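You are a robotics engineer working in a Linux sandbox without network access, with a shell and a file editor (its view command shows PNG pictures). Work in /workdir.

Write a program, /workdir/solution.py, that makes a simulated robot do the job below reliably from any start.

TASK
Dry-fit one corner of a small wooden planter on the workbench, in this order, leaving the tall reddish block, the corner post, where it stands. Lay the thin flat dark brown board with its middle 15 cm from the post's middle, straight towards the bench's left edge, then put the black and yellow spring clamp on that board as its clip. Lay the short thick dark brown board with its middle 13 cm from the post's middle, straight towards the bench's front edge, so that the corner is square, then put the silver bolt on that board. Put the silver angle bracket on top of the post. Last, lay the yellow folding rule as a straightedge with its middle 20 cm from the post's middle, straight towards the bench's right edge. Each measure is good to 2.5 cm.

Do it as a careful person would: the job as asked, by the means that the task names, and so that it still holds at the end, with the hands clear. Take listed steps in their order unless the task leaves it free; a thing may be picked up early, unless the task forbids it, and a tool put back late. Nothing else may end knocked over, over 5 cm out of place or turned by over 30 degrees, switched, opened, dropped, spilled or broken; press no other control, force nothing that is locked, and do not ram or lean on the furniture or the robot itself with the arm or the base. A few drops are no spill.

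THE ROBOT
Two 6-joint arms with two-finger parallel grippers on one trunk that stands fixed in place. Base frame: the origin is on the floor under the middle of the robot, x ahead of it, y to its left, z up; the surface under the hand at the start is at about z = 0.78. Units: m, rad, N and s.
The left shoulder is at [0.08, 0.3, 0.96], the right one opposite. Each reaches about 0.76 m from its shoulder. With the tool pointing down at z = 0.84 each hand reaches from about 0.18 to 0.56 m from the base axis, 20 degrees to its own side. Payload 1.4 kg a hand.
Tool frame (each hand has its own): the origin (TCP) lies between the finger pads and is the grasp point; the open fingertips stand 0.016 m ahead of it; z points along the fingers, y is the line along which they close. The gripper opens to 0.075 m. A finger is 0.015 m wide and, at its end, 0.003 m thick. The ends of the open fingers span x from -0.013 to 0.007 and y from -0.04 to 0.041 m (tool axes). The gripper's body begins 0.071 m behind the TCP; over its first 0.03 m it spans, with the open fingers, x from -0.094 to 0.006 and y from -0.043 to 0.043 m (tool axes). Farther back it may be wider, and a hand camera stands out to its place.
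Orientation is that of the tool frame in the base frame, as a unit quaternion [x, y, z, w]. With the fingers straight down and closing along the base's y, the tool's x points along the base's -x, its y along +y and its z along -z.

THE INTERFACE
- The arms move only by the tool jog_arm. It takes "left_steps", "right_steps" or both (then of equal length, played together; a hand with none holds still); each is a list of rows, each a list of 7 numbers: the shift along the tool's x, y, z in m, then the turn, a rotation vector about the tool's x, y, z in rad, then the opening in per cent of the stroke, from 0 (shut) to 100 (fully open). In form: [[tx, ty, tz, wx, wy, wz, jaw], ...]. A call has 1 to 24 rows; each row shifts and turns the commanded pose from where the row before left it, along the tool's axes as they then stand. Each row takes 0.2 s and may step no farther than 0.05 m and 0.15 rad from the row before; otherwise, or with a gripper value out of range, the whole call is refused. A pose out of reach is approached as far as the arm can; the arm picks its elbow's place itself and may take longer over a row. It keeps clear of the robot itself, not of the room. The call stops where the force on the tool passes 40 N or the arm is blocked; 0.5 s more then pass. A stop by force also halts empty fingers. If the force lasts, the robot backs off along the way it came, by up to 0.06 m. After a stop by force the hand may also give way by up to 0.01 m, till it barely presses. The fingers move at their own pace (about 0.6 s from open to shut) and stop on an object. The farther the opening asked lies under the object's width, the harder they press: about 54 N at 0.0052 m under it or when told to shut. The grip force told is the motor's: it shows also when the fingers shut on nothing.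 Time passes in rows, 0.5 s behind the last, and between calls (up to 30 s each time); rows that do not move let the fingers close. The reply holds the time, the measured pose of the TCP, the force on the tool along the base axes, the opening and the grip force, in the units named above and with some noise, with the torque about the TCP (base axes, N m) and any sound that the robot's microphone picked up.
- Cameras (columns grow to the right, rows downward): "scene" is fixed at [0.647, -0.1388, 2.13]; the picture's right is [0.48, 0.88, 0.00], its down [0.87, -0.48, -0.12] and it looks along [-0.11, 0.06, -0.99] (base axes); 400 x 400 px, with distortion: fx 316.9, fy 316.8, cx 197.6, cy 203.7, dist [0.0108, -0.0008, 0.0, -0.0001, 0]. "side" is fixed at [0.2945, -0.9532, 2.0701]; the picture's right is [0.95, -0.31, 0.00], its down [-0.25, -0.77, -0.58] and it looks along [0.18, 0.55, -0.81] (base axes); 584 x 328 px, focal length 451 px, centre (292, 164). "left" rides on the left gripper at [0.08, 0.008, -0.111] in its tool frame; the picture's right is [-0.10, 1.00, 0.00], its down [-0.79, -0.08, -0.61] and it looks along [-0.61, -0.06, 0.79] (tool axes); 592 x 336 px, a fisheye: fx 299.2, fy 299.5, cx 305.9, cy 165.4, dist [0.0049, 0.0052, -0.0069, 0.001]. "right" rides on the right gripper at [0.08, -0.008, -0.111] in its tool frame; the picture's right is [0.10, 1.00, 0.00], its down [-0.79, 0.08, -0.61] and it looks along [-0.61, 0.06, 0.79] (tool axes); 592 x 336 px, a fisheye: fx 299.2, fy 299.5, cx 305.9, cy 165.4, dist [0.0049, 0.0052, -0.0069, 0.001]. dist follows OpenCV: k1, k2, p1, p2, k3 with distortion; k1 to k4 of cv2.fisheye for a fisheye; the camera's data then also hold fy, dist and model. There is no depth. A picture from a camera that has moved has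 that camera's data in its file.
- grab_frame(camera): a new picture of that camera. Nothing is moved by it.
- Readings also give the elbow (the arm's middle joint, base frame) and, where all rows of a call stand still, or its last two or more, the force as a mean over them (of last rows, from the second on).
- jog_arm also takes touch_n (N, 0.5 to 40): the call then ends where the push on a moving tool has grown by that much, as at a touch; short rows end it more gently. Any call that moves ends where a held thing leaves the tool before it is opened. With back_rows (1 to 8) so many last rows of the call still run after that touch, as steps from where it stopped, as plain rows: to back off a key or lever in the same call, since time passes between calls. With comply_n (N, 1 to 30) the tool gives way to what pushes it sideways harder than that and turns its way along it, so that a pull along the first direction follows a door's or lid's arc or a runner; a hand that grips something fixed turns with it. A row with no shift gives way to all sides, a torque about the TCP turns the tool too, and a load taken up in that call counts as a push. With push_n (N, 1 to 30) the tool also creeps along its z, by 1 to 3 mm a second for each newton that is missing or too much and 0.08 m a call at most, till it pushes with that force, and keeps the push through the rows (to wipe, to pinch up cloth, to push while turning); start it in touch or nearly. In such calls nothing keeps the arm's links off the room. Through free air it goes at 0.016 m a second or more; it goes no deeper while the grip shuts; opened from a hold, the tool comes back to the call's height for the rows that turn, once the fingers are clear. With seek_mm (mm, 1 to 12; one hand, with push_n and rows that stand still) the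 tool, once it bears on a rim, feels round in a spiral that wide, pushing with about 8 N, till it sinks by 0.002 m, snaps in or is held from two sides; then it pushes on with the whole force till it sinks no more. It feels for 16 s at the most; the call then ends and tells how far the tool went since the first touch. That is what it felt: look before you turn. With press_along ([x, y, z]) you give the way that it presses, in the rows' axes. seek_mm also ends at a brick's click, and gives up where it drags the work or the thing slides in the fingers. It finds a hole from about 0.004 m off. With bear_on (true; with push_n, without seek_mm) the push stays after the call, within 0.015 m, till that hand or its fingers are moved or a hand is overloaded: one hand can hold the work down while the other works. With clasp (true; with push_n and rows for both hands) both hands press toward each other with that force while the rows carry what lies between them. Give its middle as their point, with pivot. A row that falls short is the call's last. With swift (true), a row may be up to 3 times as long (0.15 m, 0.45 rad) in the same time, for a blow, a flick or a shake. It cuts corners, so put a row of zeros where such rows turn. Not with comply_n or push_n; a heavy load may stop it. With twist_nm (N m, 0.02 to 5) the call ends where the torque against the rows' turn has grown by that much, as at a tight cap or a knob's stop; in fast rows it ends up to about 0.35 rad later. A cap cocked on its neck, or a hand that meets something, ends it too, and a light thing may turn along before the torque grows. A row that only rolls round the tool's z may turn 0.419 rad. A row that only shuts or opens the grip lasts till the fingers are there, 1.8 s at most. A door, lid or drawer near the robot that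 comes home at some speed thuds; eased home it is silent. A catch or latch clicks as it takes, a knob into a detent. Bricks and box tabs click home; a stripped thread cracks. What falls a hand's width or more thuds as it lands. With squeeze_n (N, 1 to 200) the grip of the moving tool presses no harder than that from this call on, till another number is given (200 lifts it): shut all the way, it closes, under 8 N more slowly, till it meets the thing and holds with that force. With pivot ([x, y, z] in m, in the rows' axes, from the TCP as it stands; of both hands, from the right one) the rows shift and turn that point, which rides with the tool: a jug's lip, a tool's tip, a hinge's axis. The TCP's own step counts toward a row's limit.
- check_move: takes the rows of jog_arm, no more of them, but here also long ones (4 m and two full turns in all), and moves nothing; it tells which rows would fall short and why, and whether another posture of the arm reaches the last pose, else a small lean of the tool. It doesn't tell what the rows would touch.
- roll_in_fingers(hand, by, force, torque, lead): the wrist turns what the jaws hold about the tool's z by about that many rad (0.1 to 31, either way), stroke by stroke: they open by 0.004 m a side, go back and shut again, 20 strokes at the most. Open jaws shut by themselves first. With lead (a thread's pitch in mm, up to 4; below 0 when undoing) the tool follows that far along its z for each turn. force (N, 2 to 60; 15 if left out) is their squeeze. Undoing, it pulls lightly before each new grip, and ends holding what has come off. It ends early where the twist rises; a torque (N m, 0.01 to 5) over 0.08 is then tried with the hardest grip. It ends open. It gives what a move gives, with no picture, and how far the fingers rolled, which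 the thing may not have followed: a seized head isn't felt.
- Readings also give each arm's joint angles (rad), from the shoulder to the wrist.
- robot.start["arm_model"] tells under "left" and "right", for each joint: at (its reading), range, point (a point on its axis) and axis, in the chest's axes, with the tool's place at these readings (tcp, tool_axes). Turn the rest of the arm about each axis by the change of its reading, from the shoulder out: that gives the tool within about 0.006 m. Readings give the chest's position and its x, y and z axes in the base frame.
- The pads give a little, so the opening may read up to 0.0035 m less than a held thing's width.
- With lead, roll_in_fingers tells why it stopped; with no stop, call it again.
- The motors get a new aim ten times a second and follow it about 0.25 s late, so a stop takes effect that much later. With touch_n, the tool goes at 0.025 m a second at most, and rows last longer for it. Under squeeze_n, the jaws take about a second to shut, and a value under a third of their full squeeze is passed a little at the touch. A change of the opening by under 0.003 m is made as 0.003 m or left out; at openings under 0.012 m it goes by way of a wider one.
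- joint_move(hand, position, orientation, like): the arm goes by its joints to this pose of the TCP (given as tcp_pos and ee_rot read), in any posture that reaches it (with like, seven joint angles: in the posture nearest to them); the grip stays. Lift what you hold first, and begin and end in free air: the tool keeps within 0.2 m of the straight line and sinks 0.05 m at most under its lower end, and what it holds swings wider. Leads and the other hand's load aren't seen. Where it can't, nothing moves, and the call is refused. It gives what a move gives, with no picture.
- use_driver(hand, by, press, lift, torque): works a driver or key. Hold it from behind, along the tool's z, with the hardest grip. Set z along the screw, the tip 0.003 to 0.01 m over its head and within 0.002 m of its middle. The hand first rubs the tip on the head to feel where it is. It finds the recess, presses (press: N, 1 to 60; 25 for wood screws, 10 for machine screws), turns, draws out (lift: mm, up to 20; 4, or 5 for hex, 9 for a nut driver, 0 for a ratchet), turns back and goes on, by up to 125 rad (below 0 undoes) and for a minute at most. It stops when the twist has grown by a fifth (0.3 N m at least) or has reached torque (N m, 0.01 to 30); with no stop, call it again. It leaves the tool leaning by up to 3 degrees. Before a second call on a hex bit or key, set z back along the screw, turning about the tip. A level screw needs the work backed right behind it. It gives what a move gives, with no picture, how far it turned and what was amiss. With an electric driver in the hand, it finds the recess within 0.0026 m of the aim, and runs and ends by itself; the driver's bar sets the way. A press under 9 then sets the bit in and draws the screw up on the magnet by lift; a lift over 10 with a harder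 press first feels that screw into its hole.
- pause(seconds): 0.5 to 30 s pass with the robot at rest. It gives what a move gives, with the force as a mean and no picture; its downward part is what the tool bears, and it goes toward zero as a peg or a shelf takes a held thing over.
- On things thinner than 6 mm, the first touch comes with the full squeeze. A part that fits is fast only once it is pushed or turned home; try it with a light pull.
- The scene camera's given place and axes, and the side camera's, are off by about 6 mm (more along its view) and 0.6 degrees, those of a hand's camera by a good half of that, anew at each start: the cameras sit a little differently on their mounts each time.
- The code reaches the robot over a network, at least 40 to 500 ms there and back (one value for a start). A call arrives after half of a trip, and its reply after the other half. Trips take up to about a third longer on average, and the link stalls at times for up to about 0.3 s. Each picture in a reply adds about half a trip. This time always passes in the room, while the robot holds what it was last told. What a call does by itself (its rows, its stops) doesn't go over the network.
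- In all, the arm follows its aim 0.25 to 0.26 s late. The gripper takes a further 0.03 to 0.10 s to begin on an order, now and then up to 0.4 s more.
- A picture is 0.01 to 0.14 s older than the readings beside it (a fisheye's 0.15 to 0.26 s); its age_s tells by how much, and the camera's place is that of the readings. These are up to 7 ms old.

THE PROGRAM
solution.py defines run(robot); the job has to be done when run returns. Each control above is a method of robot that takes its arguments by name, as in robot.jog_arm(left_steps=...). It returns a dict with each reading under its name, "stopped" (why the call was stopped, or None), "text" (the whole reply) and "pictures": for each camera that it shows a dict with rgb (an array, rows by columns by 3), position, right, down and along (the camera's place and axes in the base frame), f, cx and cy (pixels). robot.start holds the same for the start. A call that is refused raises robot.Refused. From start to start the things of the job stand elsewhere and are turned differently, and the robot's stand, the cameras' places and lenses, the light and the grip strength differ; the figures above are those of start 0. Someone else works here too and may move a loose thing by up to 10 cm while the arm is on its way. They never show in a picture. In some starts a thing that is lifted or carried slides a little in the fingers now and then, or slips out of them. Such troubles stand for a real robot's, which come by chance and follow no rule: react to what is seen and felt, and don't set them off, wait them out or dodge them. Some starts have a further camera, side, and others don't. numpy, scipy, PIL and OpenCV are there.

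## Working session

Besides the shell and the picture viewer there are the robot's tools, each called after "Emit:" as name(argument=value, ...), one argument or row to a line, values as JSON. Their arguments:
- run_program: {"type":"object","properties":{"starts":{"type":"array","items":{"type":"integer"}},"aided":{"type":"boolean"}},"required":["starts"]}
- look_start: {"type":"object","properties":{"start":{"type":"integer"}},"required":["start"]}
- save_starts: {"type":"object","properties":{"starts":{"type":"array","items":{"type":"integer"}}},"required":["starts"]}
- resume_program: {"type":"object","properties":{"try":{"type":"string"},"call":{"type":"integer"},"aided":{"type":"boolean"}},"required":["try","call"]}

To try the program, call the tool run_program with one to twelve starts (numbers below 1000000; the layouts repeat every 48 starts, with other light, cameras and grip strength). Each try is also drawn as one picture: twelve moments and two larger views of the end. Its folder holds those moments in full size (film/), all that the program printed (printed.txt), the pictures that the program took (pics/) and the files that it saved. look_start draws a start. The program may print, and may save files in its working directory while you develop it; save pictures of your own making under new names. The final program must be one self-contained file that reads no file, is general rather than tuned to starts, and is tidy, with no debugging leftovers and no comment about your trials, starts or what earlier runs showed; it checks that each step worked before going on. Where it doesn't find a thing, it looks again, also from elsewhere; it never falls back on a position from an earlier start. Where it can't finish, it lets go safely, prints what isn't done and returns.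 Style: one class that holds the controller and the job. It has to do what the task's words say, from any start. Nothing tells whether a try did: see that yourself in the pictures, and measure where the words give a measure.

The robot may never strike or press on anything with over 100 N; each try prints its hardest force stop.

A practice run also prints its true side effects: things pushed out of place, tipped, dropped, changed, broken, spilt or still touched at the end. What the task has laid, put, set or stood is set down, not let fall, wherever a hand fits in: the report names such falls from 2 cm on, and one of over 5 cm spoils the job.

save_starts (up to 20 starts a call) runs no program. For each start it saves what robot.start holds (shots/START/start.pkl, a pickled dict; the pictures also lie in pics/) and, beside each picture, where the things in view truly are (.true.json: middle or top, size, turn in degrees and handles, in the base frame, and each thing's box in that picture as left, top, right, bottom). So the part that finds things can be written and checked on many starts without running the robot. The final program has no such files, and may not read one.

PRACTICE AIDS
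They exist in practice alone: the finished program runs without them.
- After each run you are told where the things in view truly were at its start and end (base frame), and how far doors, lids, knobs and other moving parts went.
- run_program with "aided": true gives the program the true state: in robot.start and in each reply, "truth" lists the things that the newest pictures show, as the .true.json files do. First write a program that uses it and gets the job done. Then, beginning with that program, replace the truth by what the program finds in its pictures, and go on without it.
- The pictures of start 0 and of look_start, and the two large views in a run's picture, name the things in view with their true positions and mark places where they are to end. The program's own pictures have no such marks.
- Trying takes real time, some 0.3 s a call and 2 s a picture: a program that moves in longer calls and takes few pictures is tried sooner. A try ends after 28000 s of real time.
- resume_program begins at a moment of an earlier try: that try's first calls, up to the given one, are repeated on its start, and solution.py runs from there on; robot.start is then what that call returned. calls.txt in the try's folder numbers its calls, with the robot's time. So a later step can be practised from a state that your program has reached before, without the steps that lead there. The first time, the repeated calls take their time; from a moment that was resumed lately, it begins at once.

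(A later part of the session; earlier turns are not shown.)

```bash
cd /workdir; cat src/3_arm.py src/4_cam.py
```

```text
    # ------------------------------------------------------------------ kinematics

    def build_arm(self, side):
        """The arm's joints at zero readings, and its camera's place on the tool."""
        start = self.robot.start
        model = start["arm_model"][side]
        points = np.array(model["point"])[JOINTS] + start["chest position"]
        axes = unit(np.array(model["axis"])[JOINTS])
        tool = frame(np.add(model["tcp"], start["chest position"]), np.transpose(model["tool_axes"]))
        for j, angle in enumerate(np.array(model["at"])[JOINTS]):
            rotation = turn(axes[j], -angle)
            undo = frame(points[j] - rotation @ points[j], rotation)
            points[j:], axes[j:], tool = carry(undo, points[j:]), axes[j:] @ rotation.T, undo @ tool
        tool[:3, :3] = np.round(tool[:3, :3])
        wrist = np.array([points[5, 0], points[4, 1], points[4, 2]])
        arm = Record(side=side, sign=1 if side == "left" else -1, points=points, axes=np.round(axes),
                     tool=tool, wrist=carry(inverse(tool), [wrist])[0],
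                     limits=np.array(model["range"])[JOINTS], opening=STROKE, held=None, grip=None, way_out=None)
        arm.aim = self.chain(arm, self.read_joints(arm))[0]
        arm.camera = inverse(arm.aim) @ self.given_pose(start["pictures"][side])
        return arm

    @staticmethod
    def chain(arm, joints):
        """The tool's pose and the joints' places for one or many postures."""
        pose, places = frame(np.zeros(joints.shape[:-1] + (3,))), []
        for j in range(6):
            places.append(carry(pose, arm.points[j:j + 1]))
            rotation = turn(arm.axes[j], joints[..., j])
            pose = pose @ frame(arm.points[j] - rotation @ arm.points[j], rotation)
        return pose @ arm.tool, np.concatenate(places, -2)

    def solve(self, arm, poses):
        """Postures for tool poses, and how much reach is left (below zero: out of reach)."""
        x_axis, z_axis = poses[..., :3, 0], poses[..., :3, 2]
        base, shoulder, elbow, bend_point, hand_point = arm.points[:5]
        wrist = carry(poses, [arm.wrist])[..., 0, :] - [base[0], base[1], shoulder[2]]
        heading = np.arctan2(wrist[..., 1], wrist[..., 0])
        outward = np.stack([np.cos(heading), np.sin(heading), 0 * heading], -1)
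        pitch = np.arctan2((z_axis * outward).sum(-1), z_axis[..., 2]) % (2 * np.pi)
        link = hand_point[2] - bend_point[2]
        out = (wrist * outward).sum(-1) - (shoulder - base)[0] - link * np.sin(pitch)
        up = wrist[..., 2] - link * np.cos(pitch)
        upper, lower = np.linalg.norm(elbow - shoulder), np.linalg.norm(bend_point - elbow)
        span = np.hypot(out, up)
        bend = np.arccos(np.clip((span ** 2 - upper ** 2 - lower ** 2) / (2 * upper * lower), -1, 1))
        raised = np.arctan2(out, up) - np.arctan2(lower * np.sin(bend), upper + lower * np.cos(bend))
        folded = bend + np.arctan2(*(bend_point - elbow)[[0, 2]] * [-1, 1])
        swing = np.arcsin(np.clip(np.cross(outward, z_axis)[..., 2], -1, 1))
        pivot = outward * np.cos(pitch)[..., None] - np.sin(pitch)[..., None] * [0, 0, 1]
        roll = np.arctan2((np.cross(pivot, x_axis) * z_axis).sum(-1), (pivot * x_axis).sum(-1))
        joints = np.stack([-arm.sign * heading, raised, folded, pitch - raised - folded,
                           np.pi / 2 + arm.sign * swing, -arm.sign * roll], -1)
        return joints, np.minimum(upper + lower - span, 0.1 * self.joint_room(arm, joints))

    def joint_room(self, arm, joints):
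        """How far the postures are from the nearest stop that the motors keep to."""
        read = joints - self.calibration[OFFSET[arm.side]]
        return np.minimum(read - arm.limits[:, 0], arm.limits[:, 1] - read).min(-1)

    def read_joints(self, arm):
        return np.array(self.reply[arm.side + "_joint angles"])[JOINTS]

    def joint_error(self, arm, calibration=None):
        calibration = self.calibration if calibration is None else calibration
        return calibration[OFFSET[arm.side]] + calibration[PLAY[arm.side]]

    def posture(self, arm):
        return self.read_joints(arm) + self.joint_error(arm)

    def tool_pose(self, arm):
        return self.chain(arm, self.posture(arm))[0]

    def grip_width(self, arm):
        return self.reply[arm.side + "_grip_width"]

    # ------------------------------------------------------------------ motion

    @staticmethod
    def rows_through(arm, aims):
        """Rows that take the arm's aim through these poses, none of them too long."""
        rows = []
        for aim in aims:
            start, change = arm.aim, change_between(arm.aim, aim)
            count = int(max(np.linalg.norm(change[:3]) / 0.048, np.linalg.norm(change[3:]) / 0.146)) + 1
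            for share in np.arange(1, count + 1) / count:
                step = inverse(arm.aim) @ nudged(start, share * change)
                rows.append(np.r_[step[:3, 3], Rotation.from_matrix(step[:3, :3]).as_rotvec(),
                                  min(100 * arm.opening / STROKE, 100)].tolist())
                arm.aim = nudged(start, share * change)
        return rows

    def jog(self, aims):
        """Play a list of aims for each side given."""
        rows = {side + "_steps": self.rows_through(self.arms[side], path) for side, path in aims.items()}
        count, trouble = max(map(len, rows.values())), None
        for steps in rows.values():
            steps += [[0.0] * 6 + steps[-1][6:]] * (count - len(steps))
        for first in range(0, count, 24):
            try:
                self.reply = self.robot.jog_arm(**{key: steps[first:first + 24] for key, steps in rows.items()})
                trouble = self.reply["stopped"]
            except self.robot.Refused as refusal:
                trouble = str(refusal)
            if trouble:
                break
        for arm in map(self.arms.get, aims):
            if trouble or gap_between(arm.aim, self.chain(arm, self.read_joints(arm))[0]) > 0.045:
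                self.reset_aim(arm)
        if trouble:
            raise Setback(trouble)

    def reset_aim(self, arm):
        """Tell an arm to stay just where it is, so that its aim is known again."""
        position, orientation, angles = (self.reply[arm.side + key] for key in ("_tcp_pos", "_ee_rot", "_joint angles"))
        arm.aim = self.chain(arm, self.read_joints(arm))[0]
        with suppress(self.robot.Refused):
            self.reply = self.robot.joint_move(hand=arm.side, position=position, orientation=orientation, like=angles)

    def paced(self, arm, postures, pace):
        """A posture for each row of a joint path that starts and ends gently and goes at most `pace` m a row."""
        fine = np.vstack([np.linspace(a, b, 30) for a, b in zip(postures, postures[1:])])
        shifts = np.linalg.norm(np.diff(self.chain(arm, fine)[0][:, :3, 3], axis=0), axis=1)
        rows = np.r_[0, np.cumsum(np.maximum(shifts, np.abs(np.diff(fine, axis=0)).max(1) / 3.5) / pace + 1e-9)]
        count = int(rows[-1]) + 2
        weights = np.minimum(np.minimum(np.arange(count) + 1, count - np.arange(count)) / 2, 1)
        marks = np.cumsum(weights) / weights.sum() * rows[-1]
        return np.stack([np.interp(marks, rows, column) for column in fine.T], -1)

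    def aims_along(self, arm, path, pace):
        """Aims that take an arm along a joint path, running ahead of each joint by as much as it trails."""
        read = self.read_joints(arm)
        postures = self.paced(arm, np.vstack([read, np.array(path[1:]) - self.joint_error(arm)]), pace)
        lead = self.solve(arm, arm.aim)[0] - read - SAG
        lead[1:4] += (np.clip(lead[2], -0.02, 0.02) - lead[2]) * np.array([-0.5, 1, -0.5])
        slack = np.maximum(SLACK, lead * np.clip(3 * (postures[-1] - read) / SLACK, -1, 1))
        for posture, step in zip(postures, np.diff(postures, axis=0, prepend=[read])):
            lead = np.clip(lead + 6 * step, -slack, slack)
            posture += SAG + lead
        return self.chain(arm, postures)[0]

    def follow(self, paths, pace=0.035):
        """Take arms along joint paths through free air, given by side."""
        for play in map(PLAY.get, paths):
            self.calibration[play], self.doubt[play], self.doubt[:, play] = 0, 0, 0
            self.doubt[play, play] = np.diag(SPREAD[play] ** 2)
        self.jog({side: self.aims_along(self.arms[side], path, pace) for side, path in paths.items()})

    def glide(self, arm, goal, pace=0.015):
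        """Move the tool straight to a pose near by. Returns how far from it the tool stays."""
        start = self.tool_pose(arm)
        line = np.array([nudged(start, share * change_between(start, goal)) for share in np.linspace(0, 1, 12)])
        self.jog({arm.side: self.aims_along(arm, self.solve(arm, line)[0], pace)})
        return gap_between(self.tool_pose(arm), goal)

    def settle(self, arm, goal, pace=0.015):
        """Glide to a pose and mend a small miss, unless the tool is held up."""
        for _ in range(4):
            before, gap = self.tool_pose(arm), self.glide(arm, goal, pace)
            if not 0.003 < gap < 0.014 or gap_between(before, self.tool_pose(arm)) < 0.001:
                break
        return gap

    def set_fingers(self, arm, opening):
        arm.opening = opening
        self.jog({arm.side: [arm.aim]})

    # ------------------------------------------------------------------ cameras

    @staticmethod
    def given_pose(picture):
        left, _, right = np.linalg.svd(np.c_[picture["right"], picture["down"], picture["along"]])
        return frame(picture["position"], left @ right)

    @staticmethod
    def make_view(picture, pose):
        return Record(pose=pose, rgb=picture["rgb"].astype(np.float32), fisheye=picture.get("model") == "fisheye",
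                      focal=np.array([picture["f"], picture.get("fy", picture["f"])]),
                      centre=np.array([picture["cx"], picture["cy"]]),
                      bend=np.asarray(picture.get("dist", np.zeros(4))),
                      seen=np.pad(np.ones(np.subtract(picture["rgb"].shape[:2], 4), np.float32), 2))

    @staticmethod
    def project(view, points):
        local = (np.asarray(points, np.float32) - view.pose[:3, 3].astype(np.float32)) @ view.pose[:3, :3].astype(np.float32)
        radius, k = np.hypot(local[..., 0], local[..., 1]) + np.float32(1e-9), view.bend.astype(np.float32)
        if view.fisheye:
            angle = np.arctan2(radius, local[..., 2])
            square = np.minimum(angle * angle, 2)
            scale = angle * (1 + square * (k[0] + square * (k[1] + square * (k[2] + square * k[3])))) / radius
        else:
            square = np.minimum((radius / local[..., 2]) ** 2, 2)
            scale = (1 + square * (k[0] + square * k[1])) / local[..., 2]
        return local[..., :2] * scale[..., None] * view.focal.astype(np.float32) + view.centre.astype(np.float32)

    def blot(self, mask, view, points, margin, whole=True):
        """Clear the picture of a convex body from a mask, or only a band along its outline."""
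        middles = (points[:, None] + points[None]).reshape(-1, 3) / 2 if view.fisheye else points
        ahead = middles[unit(middles - view.pose[:3, 3]) @ view.pose[:3, 2] > 0.05]
        if len(ahead) > 2:
            outline = cv2.convexHull(np.int32(np.round(self.project(view, ahead))))
            cv2.polylines(mask, [outline], True, 0, 2 * margin + 1)
            if whole:
                cv2.fillConvexPoly(mask, outline, 0)

    @staticmethod
    def finger_corners(sign, opening):
        """The corners of one finger's sections in the tool frame."""
        return np.array([block((rear, FINGER_FRONT), sign * (opening / 2 + np.array([0, thick])), (z,))
                         for z, rear, thick in FINGER])

    def hide_hand(self, view, arm):
        tool, opening = view.pose @ inverse(self.camera_seat(arm)), self.grip_width(arm)
        for sign in (-1, 1):
            sections = self.finger_corners(sign, opening)
            for near, far in zip(sections, sections[1:]):
                self.blot(view.seen, view, carry(tool, np.vstack([near, far])), 3)
        reach = opening / 2 + 0.024
        self.blot(view.seen, view, carry(tool, block((-0.09, 0.007), (-reach, 0, reach), (-0.063, -0.1))), 3)
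        rows, columns = np.indices(view.seen.shape)
        view.seen[np.hypot(columns - view.centre[0], rows - view.centre[1]) > 1.02 * view.focal[0]] = 0

    def hide_arm(self, view, arm):
        centres, radii = self.arm_spheres(arm, self.posture(arm), STROKE)
        sizes = (radii + 0.015) * view.focal[0] / np.linalg.norm(centres - view.pose[:3, 3], axis=1)
        for pixel, size in zip(self.project(view, centres), sizes):
            cv2.circle(view.seen, (int(pixel[0]), int(pixel[1])), int(size) + 1, 0, -1)

    def camera_seat(self, arm, calibration=None):
        calibration = self.calibration if calibration is None else calibration
        return nudged(arm.camera, calibration[SEAT[arm.side]])

    def find_seat(self, arm, picture):
        """Find how the camera sits on the hand from the outline of the open fingers."""
        view = self.make_view(picture, self.camera_seat(arm))
        z = np.linspace(0.015, -0.05, 40)
        rear, thick = (np.interp(-z, -FINGER[:, 0], FINGER[:, column]) for column in (1, 2))
        half, lines = self.grip_width(arm) / 2, []
        for sign in (-1, 1):
            outer = np.c_[0 * z + FINGER_FRONT, sign * (half + thick), z]
            tip = np.linspace(outer[0], [rear[0], sign * half, z[0]], 8) + [0, 0, 0.001]
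            inner = np.c_[rear, 0 * z + sign * half, z][:24]
            lines += [(outer, [0, sign * 6e-4, 0]), (tip, [0, 0, 9e-4]), (inner, [0, -sign * 6e-4, 0])]
        points = np.vstack([line for line, _ in lines])
        outward = np.vstack([np.tile(way, (len(line), 1)) for line, way in lines])
        warmth = blur(np.log(view.rgb + 8) @ np.float32([1.5, 0, -1]), 1.0)
        best = np.zeros(3)
        for step, count in ((0.0012, 9), (0.0004, 4)):
            shifts = best + block(*[np.arange(-count, count + 1) * step] * 3)
            outside, inside = (sample(warmth, self.project(view, points + way * outward - shifts[:, None]))
                               for way in (2, -2))
            score = np.tanh((outside - inside) / 0.3).mean(1)
            best = shifts[score.argmax()]
        if score.max() > 0.4:
            slope = np.eye(len(SPREAD))[SEAT[arm.side]][:3]
            gain = self.doubt @ slope.T @ np.linalg.inv(slope @ self.doubt @ slope.T + np.eye(3) * 0.0009 ** 2)
            self.calibration += gain @ best
            self.doubt -= gain @ slope @ self.doubt
        return score.max() > 0.4

    # ------------------------------------------------------------------ calibration

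    @staticmethod
    def as_mapped(pose, error):
        """A camera's pose in a map that is shifted, turned and scaled by this error."""
        middle, rotation = np.array([0.55, 0.0, BENCH_Z]), turn([0, 0, 1], error[2])
        position = middle + (1 + error[3]) * rotation @ (pose[:3, 3] - middle) + [error[0], error[1], 0]
        return frame(position, rotation @ pose[:3, :3])

    def camera_pose(self, arm, calibration):
        tool = self.chain(arm, self.read_joints(arm) + self.joint_error(arm, calibration))[0]
        return self.as_mapped(tool @ self.camera_seat(arm, calibration), calibration[:4])

    def camera_slope(self, arm):
        """How a hand camera's pose changes with the calibration."""
        pose = self.camera_pose(arm, self.calibration)
        return np.array([change_between(pose, self.camera_pose(arm, self.calibration + 1e-5 * step))
                         for step in np.eye(len(SPREAD))]).T / 1e-5

    def bench_texture(self, view, window):
        """The bare bench as a view shows it, on a window of the map's cells, and where it shows."""
        bare, cells = view.seen.copy(), self.cells[window]
        for thing in self.bodies():
            for box in thing.shape.boxes:
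                self.blot(bare, view, carry(thing.pose, block(*(box + [[-0.006], [0.006]]).T)), 2)
        pixels = self.project(view, cells)
        grey = np.log(view.rgb @ np.float32([0.3, 0.5, 0.2]) + 8)
        shown = (sample(bare, pixels) > 0.99) & self.on_bench(cells, 0.008)
        if view.fisheye:
            grey, rays = blur(grey, 0.9), cells - view.pose[:3, 3]
            shown &= (rays ** 2).sum(-1) < 0.005 * view.focal[0] * -rays[..., 2]
        return cv2.remap(grey, pixels, None, cv2.INTER_CUBIC), shown.astype(np.float32)

    @staticmethod
    def grain(grey, shown, scale):
        """The texture at one scale, freed of the light, with marks across the grain stressed."""
        def mean(image, *sigma):
            return blur(image * shown, *sigma) / (blur(shown, *sigma) + 1e-4)

        detail = mean(grey, scale) - mean(grey, 4 * scale)
        detail -= 0.6 * mean(detail, 0.3, 8 * scale)
        detail /= np.sqrt(mean(detail * detail, 8 * scale) + 0.003 ** 2)
        return 2.5 * np.tanh(detail / 2.5) * shown

    @staticmethod
    def bench_slope(pose, points):
        """How the bench points seen by a camera move with a change of its pose."""
        rays = points - pose[:3, 3]
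        slope = np.concatenate([np.tile(np.eye(3), (len(rays), 1, 1)),
                                np.cross(np.eye(3), rays[:, None]).transpose(0, 2, 1)], 2)
        return slope[:, :2] - rays[:, :2, None] / rays[:, 2, None, None] * slope[:, 2:]

    def search_pose(self, view, window, doubt):
        """The likely change of a camera's pose that lays its picture best over the map."""
        seen = self.grain(*self.bench_texture(view, window), 1.6)[::2, ::2]
        known = cv2.copyMakeBorder(self.grain(self.map.grey[window], self.map.shown[window], 1.6)[::2, ::2],
                                   8, 8, 8, 8, cv2.BORDER_CONSTANT)
        corner, cell = self.cells[window][0, 0], 2 * MAP_CELL

        def rays_to_cells(pose):
            x, y, height = pose[:3, 3] - corner
            return np.array([[0, -height, y], [-height, 0, x], [0, 0, cell]]) @ pose[:3, :3]

        best, best_change = -np.inf, np.zeros(6)
        for change in self.random.multivariate_normal(np.zeros(6), doubt, 400):
            warp = rays_to_cells(nudged(view.pose, change)) @ np.linalg.inv(rays_to_cells(view.pose))
            laid = cv2.warpPerspective(seen, warp, seen.shape[::-1])
            _, score, _, (column, row) = cv2.minMaxLoc(cv2.matchTemplate(known, laid, cv2.TM_CCORR))
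            score /= np.sqrt((laid * laid).sum() + 1)
            if score > best:
                best, best_change = score, change + np.r_[cell * (row - 8), cell * (column - 8), 0, 0, 0, 0]
        return best_change

    def align(self, view, window, doubt, change):
        """Refine a change of a camera's pose. Returns it, its weight and the pictures' likeness."""
        start, prior, weight, likeness = view.pose, np.linalg.inv(doubt), np.zeros((6, 6)), 0.0
        for scale in (3.0, 3.0, 2.4, 2.0, 2.0, 1.5, 1.5, 1.5):
            moved = Record(**{**vars(view), "pose": nudged(start, change)})
            grey, shown = self.bench_texture(moved, window)
            shown *= self.map.shown[window]
            inner = cv2.erode(shown, np.ones((5, 5))) > 0
            if inner.sum() < 1200:
                return change, weight, 0.0
            layers = self.grain(grey, shown, scale), self.grain(self.map.grey[window], shown, scale)
            slope = self.bench_slope(moved.pose, self.cells[window][inner])
            seen, known = (np.einsum("in,nij->nj", np.array(np.gradient(layer, MAP_CELL))[:, inner], slope)
                           for layer in layers)
            misfit, both = (layers[0] - layers[1])[inner], (seen + known) / 2
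            trust = 1 / (misfit.var() * 8 * np.pi * scale ** 2)
            values, vectors = np.linalg.eigh(seen.T @ known + known.T @ seen)
            weight = trust * (0.4 * vectors * np.maximum(values, 0) @ vectors.T + 0.2 * both.T @ both)
            change = change + np.linalg.solve(weight + prior, trust * both.T @ misfit - prior @ change)
            likeness = np.corrcoef(layers[0][inner], layers[1][inner])[0, 1]
        return change, weight, likeness

    def register(self, arm, view):
        """Lay a hand's picture over the map, and let the calibration learn from it."""
        slope = self.camera_slope(arm)
        doubt = slope @ self.doubt @ slope.T + np.eye(6) * 1e-7
        rows, columns = np.nonzero(self.bench_texture(view, np.s_[::4, ::4])[1])
        if len(rows) < 100:
            return False
        window = np.s_[max(4 * rows.min() - 16, 0):4 * rows.max() + 16,
                       max(4 * columns.min() - 16, 0):4 * columns.max() + 16]
        tries = [self.align(view, window, doubt, np.zeros(6))]
        for widening, enough in ((1, 0.72), (4, 0.55)):
            if max(likeness for _, _, likeness in tries) < enough:
                tries.append(self.align(view, window, widening * doubt, self.search_pose(view, window, widening * doubt)))
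        change, weight, likeness = max(tries, key=lambda found: found[2])
        strangeness = change @ np.linalg.solve(doubt, change)
        if likeness < (0.45 if strangeness < 10 else 0.55):
            return False
        if strangeness > 25:
            self.doubt *= strangeness / 12
            doubt = slope @ self.doubt @ slope.T + np.eye(6) * 1e-7
        view.pose, gain = nudged(view.pose, change), self.doubt @ slope.T @ np.linalg.inv(doubt)
        for _ in range(3):
            self.calibration += gain @ change_between(self.camera_pose(arm, self.calibration), view.pose)
        self.doubt -= gain @ (doubt - np.linalg.inv(np.linalg.inv(doubt) + weight / 1.5)) @ gain.T
        return True

    def reconcile(self, arm, view, thing, found):
        """Share the gap between a thing's known place and where a hand sees it between that thing and the calibration."""
        middle = carry(found.pose, [(0, 0, thing.shape.size[2] / 4)])
        slope, known = self.bench_slope(view.pose, middle)[0] @ self.camera_slope(arm), 0.004 ** 2
        unseen = found.pose[:2, :2] * (0.001 + 0.15 * thing.shape.size[:2] * (1 - found.sight))
        pull = np.linalg.solve(known * np.eye(2) + slope @ self.doubt @ slope.T + unseen @ unseen.T,
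                               (found.pose - thing.pose)[:2, 3])
        self.calibration -= self.doubt @ slope.T @ pull
        thing.pose = flat_pose(*(thing.pose[:2, 3] + known * pull), thing.pose[2, 3], yaw_of(found.pose))

    def look(self, arm):
        """A picture of a hand's camera, with the camera's true pose."""
        self.reply = self.robot.pause(seconds=0.5)
        picture = self.robot.grab_frame(camera=arm.side)["pictures"][arm.side]
        view = self.make_view(picture, self.camera_pose(arm, self.calibration))
        self.hide_hand(view, arm)
        if arm.held:
            arm.held.pose = self.tool_pose(arm) @ arm.grip.load
        view.registered = self.register(arm, view)
        self.add_colours(view)
        return view
```

Emit:
run_program(
  starts=[25,30,1,2,6],
  aided=true,
)

```text
start 25: the program ran to its end; ended at 450 s after 216 calls; force stops 0; side effects: none; picture: runs/015_start25/film.png
truly, at the start (base frame, m): walnut offcut middle [0.404, 0.089, 0.79], turned -90.0 degrees; workbench top top [0.66, 0.11, 0.78], turned -90.0 degrees; spring clamp middle [0.448, 0.36, 0.792], turned -85.0 degrees; walnut offcut middle [0.453, -0.087, 0.8], turned 0.0 degrees; bolt middle [0.668, -0.186, 0.789], turned -128.0 degrees; angle bracket middle [0.573, -0.066, 0.81], turned -89.0 degrees; cherry block middle [0.619, 0.125, 0.845], turned -90.0 degrees; folding rule middle [0.412, -0.284, 0.797], turned -90.0 degrees; left bench drawer middle [0.525, 0.372, 0.645], slid to 0.0 (shut 0.0, open 0.36); wood screw middle [0.656, 0.394, 0.809], turned -48.0 degrees; right bench drawer middle [0.525, -0.153, 0.645], slid to 0.0 (shut 0.0, open 0.36); peg holder middle [0.65, 0.462, 0.826], turned -85.0 degrees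; wood screw middle [0.644, 0.53, 0.809], turned -85.0 degrees; pencil middle [0.751, -0.43, 0.784], turned -90.0 degrees
truly, at the end (base frame, m): walnut offcut middle [0.616, 0.275, 0.79], turned -90.0 degrees; workbench top top [0.66, 0.11, 0.78], turned -90.0 degrees; spring clamp middle [0.614, 0.264, 0.812], turned -180.0 degrees; walnut offcut middle [0.487, 0.126, 0.8], turned 1.0 degrees; bolt middle [0.479, 0.122, 0.826], turned -165.0 degrees; angle bracket middle [0.616, 0.124, 0.94], turned -99.0 degrees; cherry block middle [0.619, 0.125, 0.845], turned -90.0 degrees; folding rule middle [0.614, -0.072, 0.797], turned 91.0 degrees
truly, parts that move: left bench drawer slides from 0 (shut) to 360 (open) mm: 0 at the start, 0 to 0 on the way, 0 at the end; right bench drawer slides from 0 (shut) to 360 (open) mm: 0 at the start, 0 to 0 on the way, 0 at the end; clamp pad slides from -18 (shut) to 120 (open) mm: -0 at the start, -0 to -0 on the way, -0 at the end; clamp screw turns from 0 (shut) to 360 (open) degrees: -0 at the start, -0 to -0 on the way, -0 at the end; light switch turns from -25 (shut) to 25 (open) degrees: 25 at the start, 25 to 25 on the way, 25 at the end
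Setback (stop at call 120)
Setback: stopped in row 6 (right hand): the held thing left the tool; the commanded pose is now the measured one
All steps are done and measured.
RESULT post 0 | thin  -3,0,0d,h20 clamp -2,-11,z22 thick -2,1,1d,h40 bolt -8,-4,z26 brack -3,-1,z95 rule -5,3,1d,h34

start 30: the program ran to its end; ended at 427 s after 184 calls; force stops 0; side effects: none; picture: runs/015_start30/film.png
truly, at the start (base frame, m): walnut offcut middle [0.341, 0.12, 0.79], turned -90.0 degrees; workbench top top [0.61, 0.11, 0.78], turned -90.0 degrees; spring clamp middle [0.492, 0.228, 0.792], turned -96.0 degrees; walnut offcut middle [0.377, -0.209, 0.8], turned 0.0 degrees; bolt middle [0.533, -0.356, 0.789], turned -94.0 degrees; angle bracket middle [0.515, -0.168, 0.81], turned 8.0 degrees; cherry block middle [0.494, -0.08, 0.845], turned -90.0 degrees; folding rule middle [0.319, -0.385, 0.797], turned -90.0 degrees; wood screw middle [0.606, 0.267, 0.809], turned -48.0 degrees; peg holder middle [0.6, 0.335, 0.826], turned -85.0 degrees; wood screw middle [0.594, 0.403, 0.809], turned -85.0 degrees; pencil middle [0.701, -0.43, 0.784], turned -90.0 degrees; wood screw middle [0.629, 0.551, 0.809], turned -47.0 degrees; clamp holder middle [0.7, 0.54, 0.825], turned -84.0 degrees; wood screw middle [0.717, 0.554, 0.809], turned -84.0 degrees
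truly, at the end (base frame, m): walnut offcut middle [0.492, 0.064, 0.79], turned -86.0 degrees; workbench top top [0.61, 0.11, 0.78], turned -90.0 degrees; spring clamp middle [0.49, 0.058, 0.812], turned -173.0 degrees; walnut offcut middle [0.366, -0.081, 0.8], turned 1.0 degrees; bolt middle [0.364, -0.084, 0.829], turned -180.0 degrees; angle bracket middle [0.502, -0.087, 0.94], turned -60.0 degrees; cherry block middle [0.494, -0.08, 0.845], turned -90.0 degrees; folding rule middle [0.5, -0.281, 0.797], turned 91.0 degrees
truly, parts that move: right bench drawer slides from 0 (shut) to 360 (open) mm: 0 at the start, 0 to 0 on the way, 0 at the end; clamp screw turns from 0 (shut) to 360 (open) degrees: -0 at the start, -0 to -0 on the way, -0 at the end; clamp pad slides from -18 (shut) to 120 (open) mm: -0 at the start, -0 to -0 on the way, -0 at the end
All steps are done and measured.
RESULT post 0 | thin  -2,-6,4d,h20 clamp -2,-6,z22 thick 2,-1,1d,h40 bolt -2,-3,z29 brack 8,-7,z95 rule 6,-1,1d,h34

start 1: the program ran to its end; ended at 466 s after 221 calls; force stops 0; side effects: none; picture: runs/015_start1/film.png
truly, at the start (base frame, m): walnut offcut middle [0.352, 0.259, 0.79], turned -90.0 degrees; spring clamp middle [0.578, 0.25, 0.792], turned 75.0 degrees; walnut offcut middle [0.422, 0.013, 0.8], turned 0.0 degrees; bolt middle [0.55, -0.218, 0.789], turned 0.0 degrees; angle bracket middle [0.534, -0.026, 0.81], turned 173.0 degrees; cherry block middle [0.649, 0.08, 0.845], turned -90.0 degrees; folding rule middle [0.42, -0.306, 0.797], turned -90.0 degrees; left bench drawer middle [0.525, 0.372, 0.645], slid to 0.0 (shut 0.0, open 0.36); wood screw middle [0.656, 0.397, 0.809], turned -48.0 degrees; right bench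 drawer middle [0.525, -0.153, 0.645], slid to 0.0 (shut 0.0, open 0.36); peg holder middle [0.65, 0.465, 0.826], turned -85.0 degrees; wood screw middle [0.644, 0.533, 0.809], turned -85.0 degrees; pencil middle [0.751, -0.43, 0.784], turned -90.0 degrees
truly, at the end (base frame, m): walnut offcut middle [0.648, 0.234, 0.79], turned -90.0 degrees; spring clamp middle [0.651, 0.246, 0.812], turned 1.0 degrees; walnut offcut middle [0.521, 0.079, 0.8], turned 0.0 degrees; bolt middle [0.527, 0.08, 0.829], turned 9.0 degrees; angle bracket middle [0.64, 0.075, 0.94], turned 175.0 degrees; cherry block middle [0.649, 0.08, 0.845], turned -90.0 degrees; folding rule middle [0.646, -0.119, 0.797], turned 91.0 degrees
truly, parts that move: left bench drawer slides from 0 (shut) to 360 (open) mm: 0 at the start, 0 to 0 on the way, 0 at the end; right bench drawer slides from 0 (shut) to 360 (open) mm: 0 at the start, 0 to 0 on the way, 0 at the end; clamp pad slides from -18 (shut) to 120 (open) mm: -0 at the start, -0 to -0 on the way, -0 at the end; light switch turns from -25 (shut) to 25 (open) degrees: 25 at the start, 25 to 25 on the way, 25 at the end
All steps are done and measured.
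RESULT post 0 | thin  -1,4,0d,h20 clamp 3,12,z22 thick 2,-1,0d,h40 bolt 6,1,z29 brack -9,-5,z95 rule -3,1,1d,h34

start 2: the program ran to its end; ended at 382 s after 191 calls; force stops 0; side effects: none; picture: runs/015_start2/film.png
truly, at the start (base frame, m): walnut offcut middle [0.473, 0.176, 0.79], turned -90.0 degrees; workbench top top [0.66, 0.16, 0.78], turned -90.0 degrees; spring clamp middle [0.591, 0.184, 0.792], turned -72.0 degrees; walnut offcut middle [0.348, -0.075, 0.8], turned 0.0 degrees; bolt middle [0.633, -0.333, 0.789], turned -85.0 degrees; angle bracket middle [0.526, -0.181, 0.81], turned 105.0 degrees; cherry block middle [0.533, -0.066, 0.845], turned -90.0 degrees; folding rule middle [0.432, -0.333, 0.797], turned -90.0 degrees; wood screw middle [0.656, 0.314, 0.809], turned -48.0 degrees; peg holder middle [0.65, 0.382, 0.826], turned -85.0 degrees; wood screw middle [0.644, 0.45, 0.809], turned -85.0 degrees; left bench drawer middle [0.525, 0.422, 0.645], slid to 0.0 (shut 0.0, open 0.36); right bench drawer middle [0.525, -0.103, 0.645], slid to 0.0 (shut 0.0, open 0.36); pencil middle [0.751, -0.38, 0.784], turned -90.0 degrees; wood screw middle [0.679, 0.598, 0.809], turned -47.0 degrees
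truly, at the end (base frame, m): walnut offcut middle [0.533, 0.086, 0.79], turned -90.0 degrees; workbench top top [0.66, 0.16, 0.78], turned -90.0 degrees; spring clamp middle [0.532, 0.095, 0.812], turned 1.0 degrees; walnut offcut middle [0.405, -0.066, 0.8], turned 0.0 degrees; bolt middle [0.408, -0.067, 0.829], turned 1.0 degrees; angle bracket middle [0.536, -0.06, 0.94], turned 33.0 degrees; cherry block middle [0.533, -0.066, 0.845], turned -90.0 degrees; folding rule middle [0.533, -0.265, 0.797], turned 90.0 degrees
truly, parts that move: left bench drawer slides from 0 (shut) to 360 (open) mm: 0 at the start, 0 to 0 on the way, 0 at the end; right bench drawer slides from 0 (shut) to 360 (open) mm: 0 at the start, 0 to 0 on the way, 0 at the end; clamp screw turns from 0 (shut) to 360 (open) degrees: -0 at the start, -0 to -0 on the way, -0 at the end; clamp pad slides from -18 (shut) to 120 (open) mm: -0 at the start, -0 to -0 on the way, -0 at the end
All steps are done and measured.
RESULT post 0 | thin  0,2,0d,h20 clamp -1,9,z22 thick 2,0,0d,h40 bolt 3,-1,z29 brack 3,6,z95 rule 0,1,0d,h34

start 6: the program ran to its end; ended at 413 s after 219 calls; force stops 0; side effects: none; picture: runs/015_start6/film.png
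truly, at the start (base frame, m): walnut offcut middle [0.377, 0.073, 0.79], turned -90.0 degrees; workbench top top [0.71, 0.11, 0.78], turned -90.0 degrees; spring clamp middle [0.512, 0.268, 0.792], turned 126.0 degrees; walnut offcut middle [0.523, -0.159, 0.8], turned 0.0 degrees; bolt middle [0.708, -0.145, 0.789], turned 9.0 degrees; angle bracket middle [0.693, -0.229, 0.81], turned 88.0 degrees; cherry block middle [0.572, -0.035, 0.845], turned -90.0 degrees; folding rule middle [0.582, -0.354, 0.797], turned -90.0 degrees; left bench drawer middle [0.575, 0.372, 0.645], slid to 0.0 (shut 0.0, open 0.36); right bench drawer middle [0.575, -0.153, 0.645], slid to 0.0 (shut 0.0, open 0.36); wood screw middle [0.743, 0.352, 0.809], turned -48.0 degrees; peg holder middle [0.737, 0.42, 0.826], turned -85.0 degrees; wood screw middle [0.731, 0.488, 0.809], turned -85.0 degrees; pencil middle [0.801, -0.43, 0.784], turned -90.0 degrees
truly, at the end (base frame, m): walnut offcut middle [0.566, 0.118, 0.79], turned -89.0 degrees; workbench top top [0.71, 0.11, 0.78], turned -90.0 degrees; spring clamp middle [0.568, 0.103, 0.812], turned -177.0 degrees; walnut offcut middle [0.442, -0.043, 0.8], turned -179.0 degrees; bolt middle [0.45, -0.044, 0.829], turned 0.0 degrees; angle bracket middle [0.57, -0.031, 0.94], turned 110.0 degrees; cherry block middle [0.572, -0.035, 0.845], turned -90.0 degrees; folding rule middle [0.568, -0.235, 0.797], turned 91.0 degrees
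truly, parts that move: left bench drawer slides from 0 (shut) to 360 (open) mm: 0 at the start, 0 to 0 on the way, 0 at the end; right bench drawer slides from 0 (shut) to 360 (open) mm: 0 at the start, 0 to 0 on the way, 0 at the end; clamp screw turns from 0 (shut) to 360 (open) degrees: -0 at the start, -0 to -0 on the way, -0 at the end; clamp pad slides from -18 (shut) to 120 (open) mm: -0 at the start, -0 to -0 on the way, -0 at the end
All steps are done and measured.
RESULT post 0 | thin  -6,3,1d,h20 clamp 2,-15,z22 thick 0,-8,1d,h40 bolt 8,-1,z29 brack -2,4,z95 rule -4,0,1d,h34
```

```bash
cd /workdir; cat src/5_find.py src/6_path.py
```

```text
    # ------------------------------------------------------------------ finding things

    def add_colours(self, view):
        """Give a view its planes of colour classes and tones, judged against the bench's wood.
        Wood pales in bright light, so silver is judged against wood of the same brightness."""
        rgb = blur(view.rgb, 0.8 if view.fisheye else 0.45)
        tones, spots = np.log(rgb + 8), self.cells[::8, ::8].reshape(-1, 3)
        pixels = self.project(view, spots[self.on_bench(spots, 0.02)])
        shown = sample(view.seen, pixels) > 0.9
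        wood = np.median(sample(tones, pixels)[shown] if shown.sum() > 50 else tones[view.seen > 0], 0)
        red, green, blue = np.moveaxis(tones - wood, -1, 0)
        warm, cold = red - green, blue - (red + green) / 2
        levels, greys = sample(np.dstack([green, cold - warm]), pixels)[shown].T
        alike = {level: greys[(np.abs(levels - level) < 0.1) & (greys > -0.15)] for level in np.arange(0.15, 1.5, 0.1)}
        paling = [(0, 0)] + [(level, max(np.median(values), 0)) for level, values in alike.items() if len(values) > 25]
        grey = cold - warm - np.interp(green, *np.transpose(paling))
        view.planes = np.dstack([
            ramp(warm - 0.1 * green, 0.16, 0.28) * ramp(green, -0.2, -0.6) * ramp(cold + 0.1 * green, -0.55, -0.4),
            ramp(warm, 0.08, 0.22) * ramp(cold, -0.05, -0.2),
            ramp(-cold - 1.5 * np.maximum(warm, 0), 0.12, 0.4),
            ramp(green, -0.3, -0.8) * ramp(cold - warm, -0.05, 0.2),
            np.clip(grey / 0.35, -0.2, 2) * ramp(green, -1.6, -1.0)]).astype(np.float32)
        view.tones, view.layers = tones, {}

    @staticmethod
    def layers(view, reach):
        """A view's colour classes, the run of its edges and its wealth of detail, for a given reach in pixels."""
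        if reach not in view.layers:
            down, right = np.gradient(blur(view.tones, reach / 4) * max(reach / 2, 1), axis=(0, 1))
            xx, yy, xy = (blur((a * b).mean(2), reach / 2.5) for a, b in ((right, right), (down, down), (right, down)))
            run = np.dstack([xx - yy, 2 * xy]) / (xx + yy + 0.02 ** 2)[..., None]
            down, right = np.gradient(view.tones[..., 1])
            xx, yy, xy = (blur(a * b, max(reach / 2, 1.6)) for a, b in ((right, right), (down, down), (right, down)))
            details = np.log(xx + yy - np.hypot(xx - yy, 2 * xy) + 0.012 ** 2) / 2
            view.layers[reach] = blur(view.planes, reach / 2.2), run, details
        return view.layers[reach]

    def visible_part(self, view, thing, pose):
        """Where in a view no other thing stands before a thing at this pose, or shows its own outline."""
        mask, eye = view.seen.copy(), view.pose[:3, 3]
        for other in self.things.values():
            if other is not thing and other.pose is not None:
                top, rise = other.pose[2, 3] + other.shape.size[2], other.pose[2, 3] - pose[2, 3]
                nearer = np.linalg.norm((other.pose[:3, 3] - eye)[:2]) < np.linalg.norm((pose[:3, 3] - eye)[:2])
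                before = top > pose[2, 3] + 0.005 and (nearer or rise > 0.005)
                for part, _ in other.shape.parts * bool(before or view.fisheye):
                    self.blot(mask, view, carry(other.pose, part), 2 * view.fisheye, before)
        return mask

    def outline_match(self, view, mask, shape, poses, width):
        """For many poses, how well a shape's outline shows in a view, and the share of it in sight."""
        edges, eyes = shape.edges, carry(inverse(poses), [view.pose[:3, 3]])[:, 0]
        facing = [eyes @ normals.T > (edges.points * normals).sum(1) for normals in (edges.first, edges.second)]
        lines = ((eyes - shape.size * [0, 0, 0.5]) @ SIGHT_LINES.T).argmax(1)
        which, spot = np.nonzero((facing[0] != facing[1]) & shape.edges_shown[lines])
        rays = edges.points[spot] - eyes[which]
        across = np.cross(edges.steps[spot], rays)
        lengths = np.linalg.norm(across, axis=1) / (rays * rays).sum(1)
        across = unit(across) * np.sign((across * (edges.first + edges.second)[spot]).sum(1, keepdims=True))
        pixel = np.linalg.norm(eyes[0]) / view.focal[0]
        reach = max(round(width / pixel), 1.3)
        planes, run, details = self.layers(view, reach)
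        rays, across = (np.einsum("nij,nj->ni", poses[which, :3, :3], way) for way in (rays, across))
        inner, outer = (self.project(view, view.pose[:3, 3] + rays + way * pixel * across) for way in (-reach, reach))
        step = (sample(planes, inner) - sample(planes, outer))[np.arange(len(spot)), edges.colours[spot]]
        x, y = unit(outer - inner).T
        along = (sample(run, (inner + outer) / 2) * np.c_[x * x - y * y, 2 * x * y]).sum(1)
        weights = lengths * sample(mask, inner) * sample(mask, outer)
        total, in_sight, matched = (np.bincount(which, value, len(poses)) for value in
                                    (lengths, weights, weights * (0.55 * np.clip(step, -1, 1) + 0.45 * along)))
        match = matched / (in_sight + 0.1 * total)
        if len(shape.marks) and view.fisheye:
            pixels = self.project(view, carry(poses, shape.marks.reshape(-1, 3))).reshape(len(poses), -1, 7, 2)
            detail, shown = sample(details, pixels), sample(mask, pixels).min(-1) * shape.marks_shown[lines]
            marked = np.tanh(1.3 * (detail[..., 0] - np.sort(detail[..., 1:])[..., -2]))
            match += 0.65 * (marked * np.abs(marked) * shown).sum(1) / (shown.sum(1) + 2.5)
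        return match, in_sight / total

    def floor_under(self, thing, points):
        """The height of what a thing rests on at some places."""
        base = self.things.get(STEPS.get(thing.name))
        if base is None or base.pose is None:
            return np.full(points.shape[:-1], BENCH_Z)
        local = (points - base.pose[:3, 3]) @ base.pose[:3, :2]
        return BENCH_Z + base.shape.size[2] * (np.abs(local) < base.shape.size[:2] / 2 + 0.004).all(-1)

    def fit(self, thing, shape, guess, views, span, any_turn=False):
        """Move a thing from a guess, by up to `span`, till its outline fits some views best."""
        views = [view for view in views if sample(view.seen, self.project(view, carry(guess, shape.skin))).any()] or views[:1]
        masks, radius = [self.visible_part(view, thing, guess) for view in views], np.hypot(*shape.size[:2]) / 2

        def rate(places, width):
            match, sight = np.swapaxes([self.outline_match(view, mask, shape, flat_pose(*places.T), width)
                                        for view, mask in zip(views, masks)], 0, 1)
            return ((match - 0.15) * sight).sum(0), (match * sight).sum(0) / (sight.sum(0) + 1e-6), sight.max(0)

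        step = 0.005 if span > 0.01 else 0.003
        shifts = np.arange(-round(span / step), round(span / step) + 1) * step
        turns = np.arange(0, shape.period, min(1.3 * step / radius, 0.2)) if any_turn else shifts / radius
        tried = block(turns, shifts, shifts, (0,))[:, [1, 2, 3, 0]] + [*guess[:3, 3], yaw_of(guess)]
        gains = rate(tried, 0.8 * step)[0].reshape(len(turns), -1)
        peaks = gains.max(1)
        peaks[(peaks < np.roll(peaks, 1)) | (peaks < np.roll(peaks, -1))] -= 0.05
        best = tried[(gains.argmax(1) + np.arange(len(turns)) * gains.shape[1])[np.argsort(-peaks)[:5 if any_turn else 2]]]
        while step > 0.0006:
            step /= 2
            near = np.arange(-2, 3) * step
            tried = best[:, None] + block(near, near, (0,), near / radius)
            gains = rate(tried.reshape(-1, 4), max(step, 0.002))[0].reshape(len(best), -1)
            best = tried[np.arange(len(best)), gains.argmax(1)][np.argsort(-gains.max(1))[:(len(best) + 1) // 2]]
        gain, score, sight = rate(best[:1], 0.002)
        for view in views:
            view.layers.clear()
        return Record(shape=shape, pose=flat_pose(*best[0]), score=score[0], sight=sight[0], gain=gain[0])

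    def likely_places(self, thing, views, floor, allowed, count):
        """Where the views show a thing's colour, in a patch of its size that no other thing explains."""
        shape = thing.shapes[0]
        spots = self.cells[::2, ::2] + [0, 0, floor - BENCH_Z + shape.skin[:, 2].mean()]
        shown, weight = 0, 0.2
        for view in views:
            free = view.seen.copy()
            for other in self.bodies(thing.name):
                if other.name in self.things and other.pose[2, 3] + other.shape.size[2] > floor + 0.003:
                    self.blot(free, view, carry(other.pose, other.shape.skin), 1)
            pixels = self.project(view, spots)
            shown += sample(view.planes[..., shape.parts[-1][1]].clip(0, 1) * free, pixels)
            weight += sample(view.seen, pixels)
        shown, cell = shown / weight, 2 * MAP_CELL
        shown -= cv2.morphologyEx(shown, cv2.MORPH_OPEN, np.ones((1, int(1.7 * shape.size[0] / cell) | 1)))
        sigma = np.sqrt(shape.size[0] * shape.size[1]) / 4 / cell
        strength = (blur(shown, sigma) - 0.7 * blur(shown, 2.5 * sigma)) * allowed(spots)
        for _ in range(count):
            peak = np.unravel_index(strength.argmax(), strength.shape)
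            if strength[peak] > 0.01:
                strength *= np.linalg.norm(spots - spots[peak], axis=2) > max(0.3 * shape.size[0], 0.03)
                yield flat_pose(*spots[peak][:2], floor, 0)

    def search(self, thing, views):
        """The best fit of a thing anywhere on the bench or on the thing that it belongs on."""
        base, guesses = self.things.get(STEPS.get(thing.name)), [] if thing.pose is None else [thing.pose]
        for count in {1, len(views)}:
            places = list(self.likely_places(thing, views[:count], BENCH_Z, self.in_work_area, 4 + 2 * len(thing.misses)))
            if base and base.pose is not None and thing.touched:
                places += self.likely_places(thing, views[:count], base.pose[2, 3] + base.shape.size[2],
                                             lambda spots: self.floor_under(thing, spots) > BENCH_Z, 1)
            guesses += [place for place in places if all(gap_between(place, guess) > 0.012 for guess in guesses)]
        return self.best_fit(thing, guesses, views)

    def best_fit(self, thing, guesses, views):
        """The best fit of a thing near some places, however it is turned, or None."""
        fits = [self.fit(thing, shape, guess, views, 0.024, True)
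                for guess in guesses for shape in thing.shapes[:None if thing.upset else 1]]
        others = [other for other in self.bodies(thing.name) if other.name in self.things]
        fits = [found for found in fits if found.sight > 0.25 and not self.overlaps(found, others)
                and abs(self.floor_under(thing, found.pose[:3, 3]) - found.pose[2, 3]) < 0.005]
        if not fits:
            return None
        best = max(fits, key=lambda found: found.score + 0.05 * (found.shape is thing.shape)
                   - 0.15 * self.overlaps(found, self.clutter) - 0.05 * self.times_missed(thing, found.pose))
        for _ in range(2):
            best = max(best, self.fit(thing, best.shape, best.pose, views, 0.024), key=lambda found: found.gain)
        return best

    @staticmethod
    def times_missed(thing, pose):
        """How often a thing was looked for at a place in vain."""
        return sum(gap_between(pose, miss) < 0.025 for miss in thing.misses)

    def in_work_area(self, points):
        return self.on_bench(points, -0.005) & (points[..., 0] < self.bench[0][0] + 0.49) & (points[..., 1] < 0.5)

    def find_bench(self, view):
        """The bench top's corners, from its edges in the overhead view."""
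        tones = blur(np.log(view.rgb + 8), 0.7)
        middles = block(np.arange(0.54, 0.79, 0.004), np.arange(-0.1, 0.25, 0.004), (BENCH_Z,))
        score = 0
        for corner, along, outward in (((-1, -1), (0, 1), (-1, 0)), ((-1, -1), (1, 0), (0, -1))):
            line = (np.multiply(corner, 0.5) + np.outer(np.linspace(0, 1, 60), along)) * BENCH_SIZE
            inner, outer = (sample(tones, self.project(view, middles[:, None] + np.c_[line + way * np.array(outward), np.zeros(60)]))
                            for way in (-0.005, 0.005))
            score = score + np.tanh((inner - outer) @ [1, 0, -1] / 0.2).mean(1)
        middle = middles[score.argmax(), :2] + 0.01
        self.bench = middle - BENCH_SIZE / 2, middle + BENCH_SIZE / 2

    def overlaps(self, found, others):
        """Whether a fit takes up room that other things hold."""
        core = carry(found.pose, (found.shape.skin + found.shape.boxes.mean((0, 1))) / 2)
        return self.clearance(core[None], others)[0] < 0.001

    def find_clutter(self, view):
        """Boxes round whatever else stands on the bench."""
        marked = view.planes[..., [WALNUT, CHERRY, BLACK]].max(2) * view.seen
        for thing in self.things.values():
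            if thing.pose is not None:
                self.blot(marked, view, carry(thing.pose, thing.shape.skin), 2)
        marked = (sample(marked, self.project(view, self.cells)) > 0.4) & self.on_bench(self.cells, 0.03)
        marked = cv2.morphologyEx(np.uint8(marked), cv2.MORPH_CLOSE, np.ones((7, 7)))
        self.clutter = []
        for outline in cv2.findContours(marked, cv2.RETR_EXTERNAL, cv2.CHAIN_APPROX_SIMPLE)[0]:
            middle, size, angle = cv2.minAreaRect(outline[:, 0, ::-1].astype(np.float32) * MAP_CELL)
            if max(size) > 0.05:
                half = np.divide(size, 2) + 0.004
                self.clutter.append(self.crate(flat_pose(*(middle + MAP_ORIGIN), BENCH_Z, np.radians(angle)),
                                               (*-half, 0), (*half, 0.1 if min(size) > 0.03 else 0.01)))

    # ------------------------------------------------------------------ paths

    def room_around(self, arm, postures, bodies):
        """For each posture, the gap between the arm with its load and all around it. The post gets a wider berth."""
        points, radii = self.arm_spheres(arm, postures, max(arm.opening, self.grip_width(arm)))
        if arm.held:
            load = carry(self.chain(arm, postures)[0] @ arm.grip.load, arm.held.shape.skin)
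            points, radii = np.concatenate([points, load], 1), np.r_[radii, np.zeros(load.shape[1])]
        beside = max(self.bench[1][1], 0.65) if self.bench else 0.65
        return np.min([self.clearance(points, bodies + [self.trunk], radii),
                       0.65 * self.clearance(points, [body for body in bodies if body.name == "post"], radii),
                       (points[..., 2] - radii).min(1) - BENCH_Z, beside - (np.abs(points[..., 1]) + radii).max(1)], 0)

    def waypoints(self, arm, ends, spread):
        """Random postures round the way between two postures."""
        shares = self.random.uniform(-0.3, 1.3, (900, 1))
        poses = self.chain(arm, ends[0] + shares.clip(0, 1) * (ends[1] - ends[0]))[0]
        way = np.diff(self.chain(arm, ends)[0][:, :3, 3], axis=0)
        shifts = way * ((shares + self.random.normal(0, 0.3, (900, 3))).clip(0, 1) - shares.clip(0, 1))
        shifts += self.random.uniform([-0.07, -0.05, 0], [0.02, 0.05, 0.2], (900, 3)) * [spread, spread, 1]
        postures, reach = self.solve(arm, shifted(poses, shifts * self.random.uniform(0.1, 1.2, (900, 1))))
        postures[:, 3:] += self.random.normal(0, 0.12 * spread ** 2, (900, 3)) * (reach[:, None] < 0.002)
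        postures[:, 2:4] = np.clip(postures[:, 2:4], [0.45, -1.35], [2.9, 1.35])
        return postures[(self.joint_room(arm, postures) > 0.03) & (np.abs(postures[:, 4] - np.pi / 2) < 1.25)]

    @staticmethod
    def thinned(nodes, more, count):
        """Some postures, followed by those of some more that best fill the gaps between them."""
        gaps = np.linalg.norm((more[:, None] - nodes) * LEVERS, axis=2).min(1)
        for _ in range(min(count, len(more))):
            nodes = np.vstack([nodes, more[gaps.argmax()]])
            gaps = np.minimum(gaps, np.linalg.norm((more - nodes[-1]) * LEVERS, axis=1))
        return nodes

    def find_path(self, arm, goal):
        """A short joint path to a posture that keeps clear of everything and keeps a load low, or None."""
        bodies = self.bodies(arm.held.name if arm.held else None)
        nodes = ends = np.array([self.posture(arm), goal])
        end_places = self.chain(arm, ends)[0][:, :3, 3]
        end_gaps = np.minimum(self.room_around(arm, ends, bodies), 0.02) - 0.004

        def clear(postures):
            places = self.chain(arm, postures)[0][:, None, :3, 3]
            wanted = (end_gaps + 0.2 * np.linalg.norm(places - end_places, axis=2)).min(1)
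            return self.room_around(arm, postures, bodies) >= np.minimum(wanted, 0.03)

        @cache
        def joined(a, b):
            count = int(np.abs((nodes[b] - nodes[a]) * LEVERS).max() / 0.012) + 3
            return clear(np.linspace(nodes[a], nodes[b], count)).all()

        if joined(0, 1):
            return list(ends)
        for spread in (1.0, 2.0, 3.0):
            more = np.vstack([ends, self.waypoints(arm, ends, spread)])
            nodes = self.thinned(nodes, more[clear(more)], 160)
            heights = (self.chain(arm, nodes)[0][:, 2, 3] - end_places[:, 2].max()).clip(0) * bool(arm.held)
            lengths = np.linalg.norm((nodes[:, None] - nodes) * LEVERS, axis=2) + 0.002
            neighbours = lengths <= np.sort(lengths)[:, :16].max(1)
            neighbours[:2] = True
            lengths = lengths ** 1.4 * (1 + 15 * (heights[:, None] + heights)) * (neighbours | neighbours.T)
            for _ in range(400):
                before, route = dijkstra(lengths, indices=0, return_predecessors=True)[1], [1]
                if before[1] < 0:
                    break
                while route[0] != 0:
                    route.insert(0, before[route[0]])
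                blocked = [pair for pair in zip(route, route[1:]) if not joined(*pair)]
                if not blocked:
                    path = [0]
                    while path[-1] != 1:
                        path.append(next(node for node in reversed(route) if joined(path[-1], node)))
                    return list(nodes[path])
                for a, b in blocked:
                    lengths[a, b] = lengths[b, a] = 0
        return None

    def travel(self, arm, goal):
        """Take an arm to a posture, round whatever is in the way."""
        path = self.find_path(arm, goal)
        if path is None:
            raise Setback(f"no free way for the {arm.side} arm")
        self.follow({arm.side: path}, 0.025 if arm.held else 0.035)

    def rest_posture(self, arm):
        return np.array([-1.1, -0.2, 2.05, 1.25, np.pi / 2, 0.0]) + self.calibration[OFFSET[arm.side]]

    def park(self, arm):
        """Fold an arm aside, out of the overhead camera's way."""
        if np.abs(self.posture(arm) - self.rest_posture(arm)).max() > 0.1:
            self.travel(arm, self.rest_posture(arm))

    def visit(self, arm, goal):
        """Take an arm to a posture over the bench, with the other one out of its way."""
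        self.park(next(other for other in self.arms.values() if other is not arm))
        self.travel(arm, goal)

    def viewpoints(self, arm, target, bodies):
        """Free postures in which an arm's camera has a point in plain view, the best first."""
        yaw, tilt, span = block(np.radians(np.arange(-160, 161, 16)), np.radians(np.arange(-24, 43, 11)),
                                (0.2, 0.24, 0.29)).T
        axes = tool_axes(yaw, tilt)
        eyes = target - axes @ unit(np.array([-0.45, 0, 0.89])) * span[:, None]
        postures, reach = self.solve(arm, frame(eyes - axes @ arm.camera[:3, 3], axes))
        sight = target + np.linspace(0.15, 1, 18)[:, None] * (eyes - target)[:, None]
        free = ((reach > 0.006) & (self.clearance(sight, bodies) > 0.015)
                & (self.room_around(arm, postures, self.bodies()) > 0.03))
        order = np.argsort(2 * tilt ** 2 + 4 * span + 0.1 * np.abs(postures[:, 5]))
        return postures[order[free[order]]], eyes[order[free[order]]]
```

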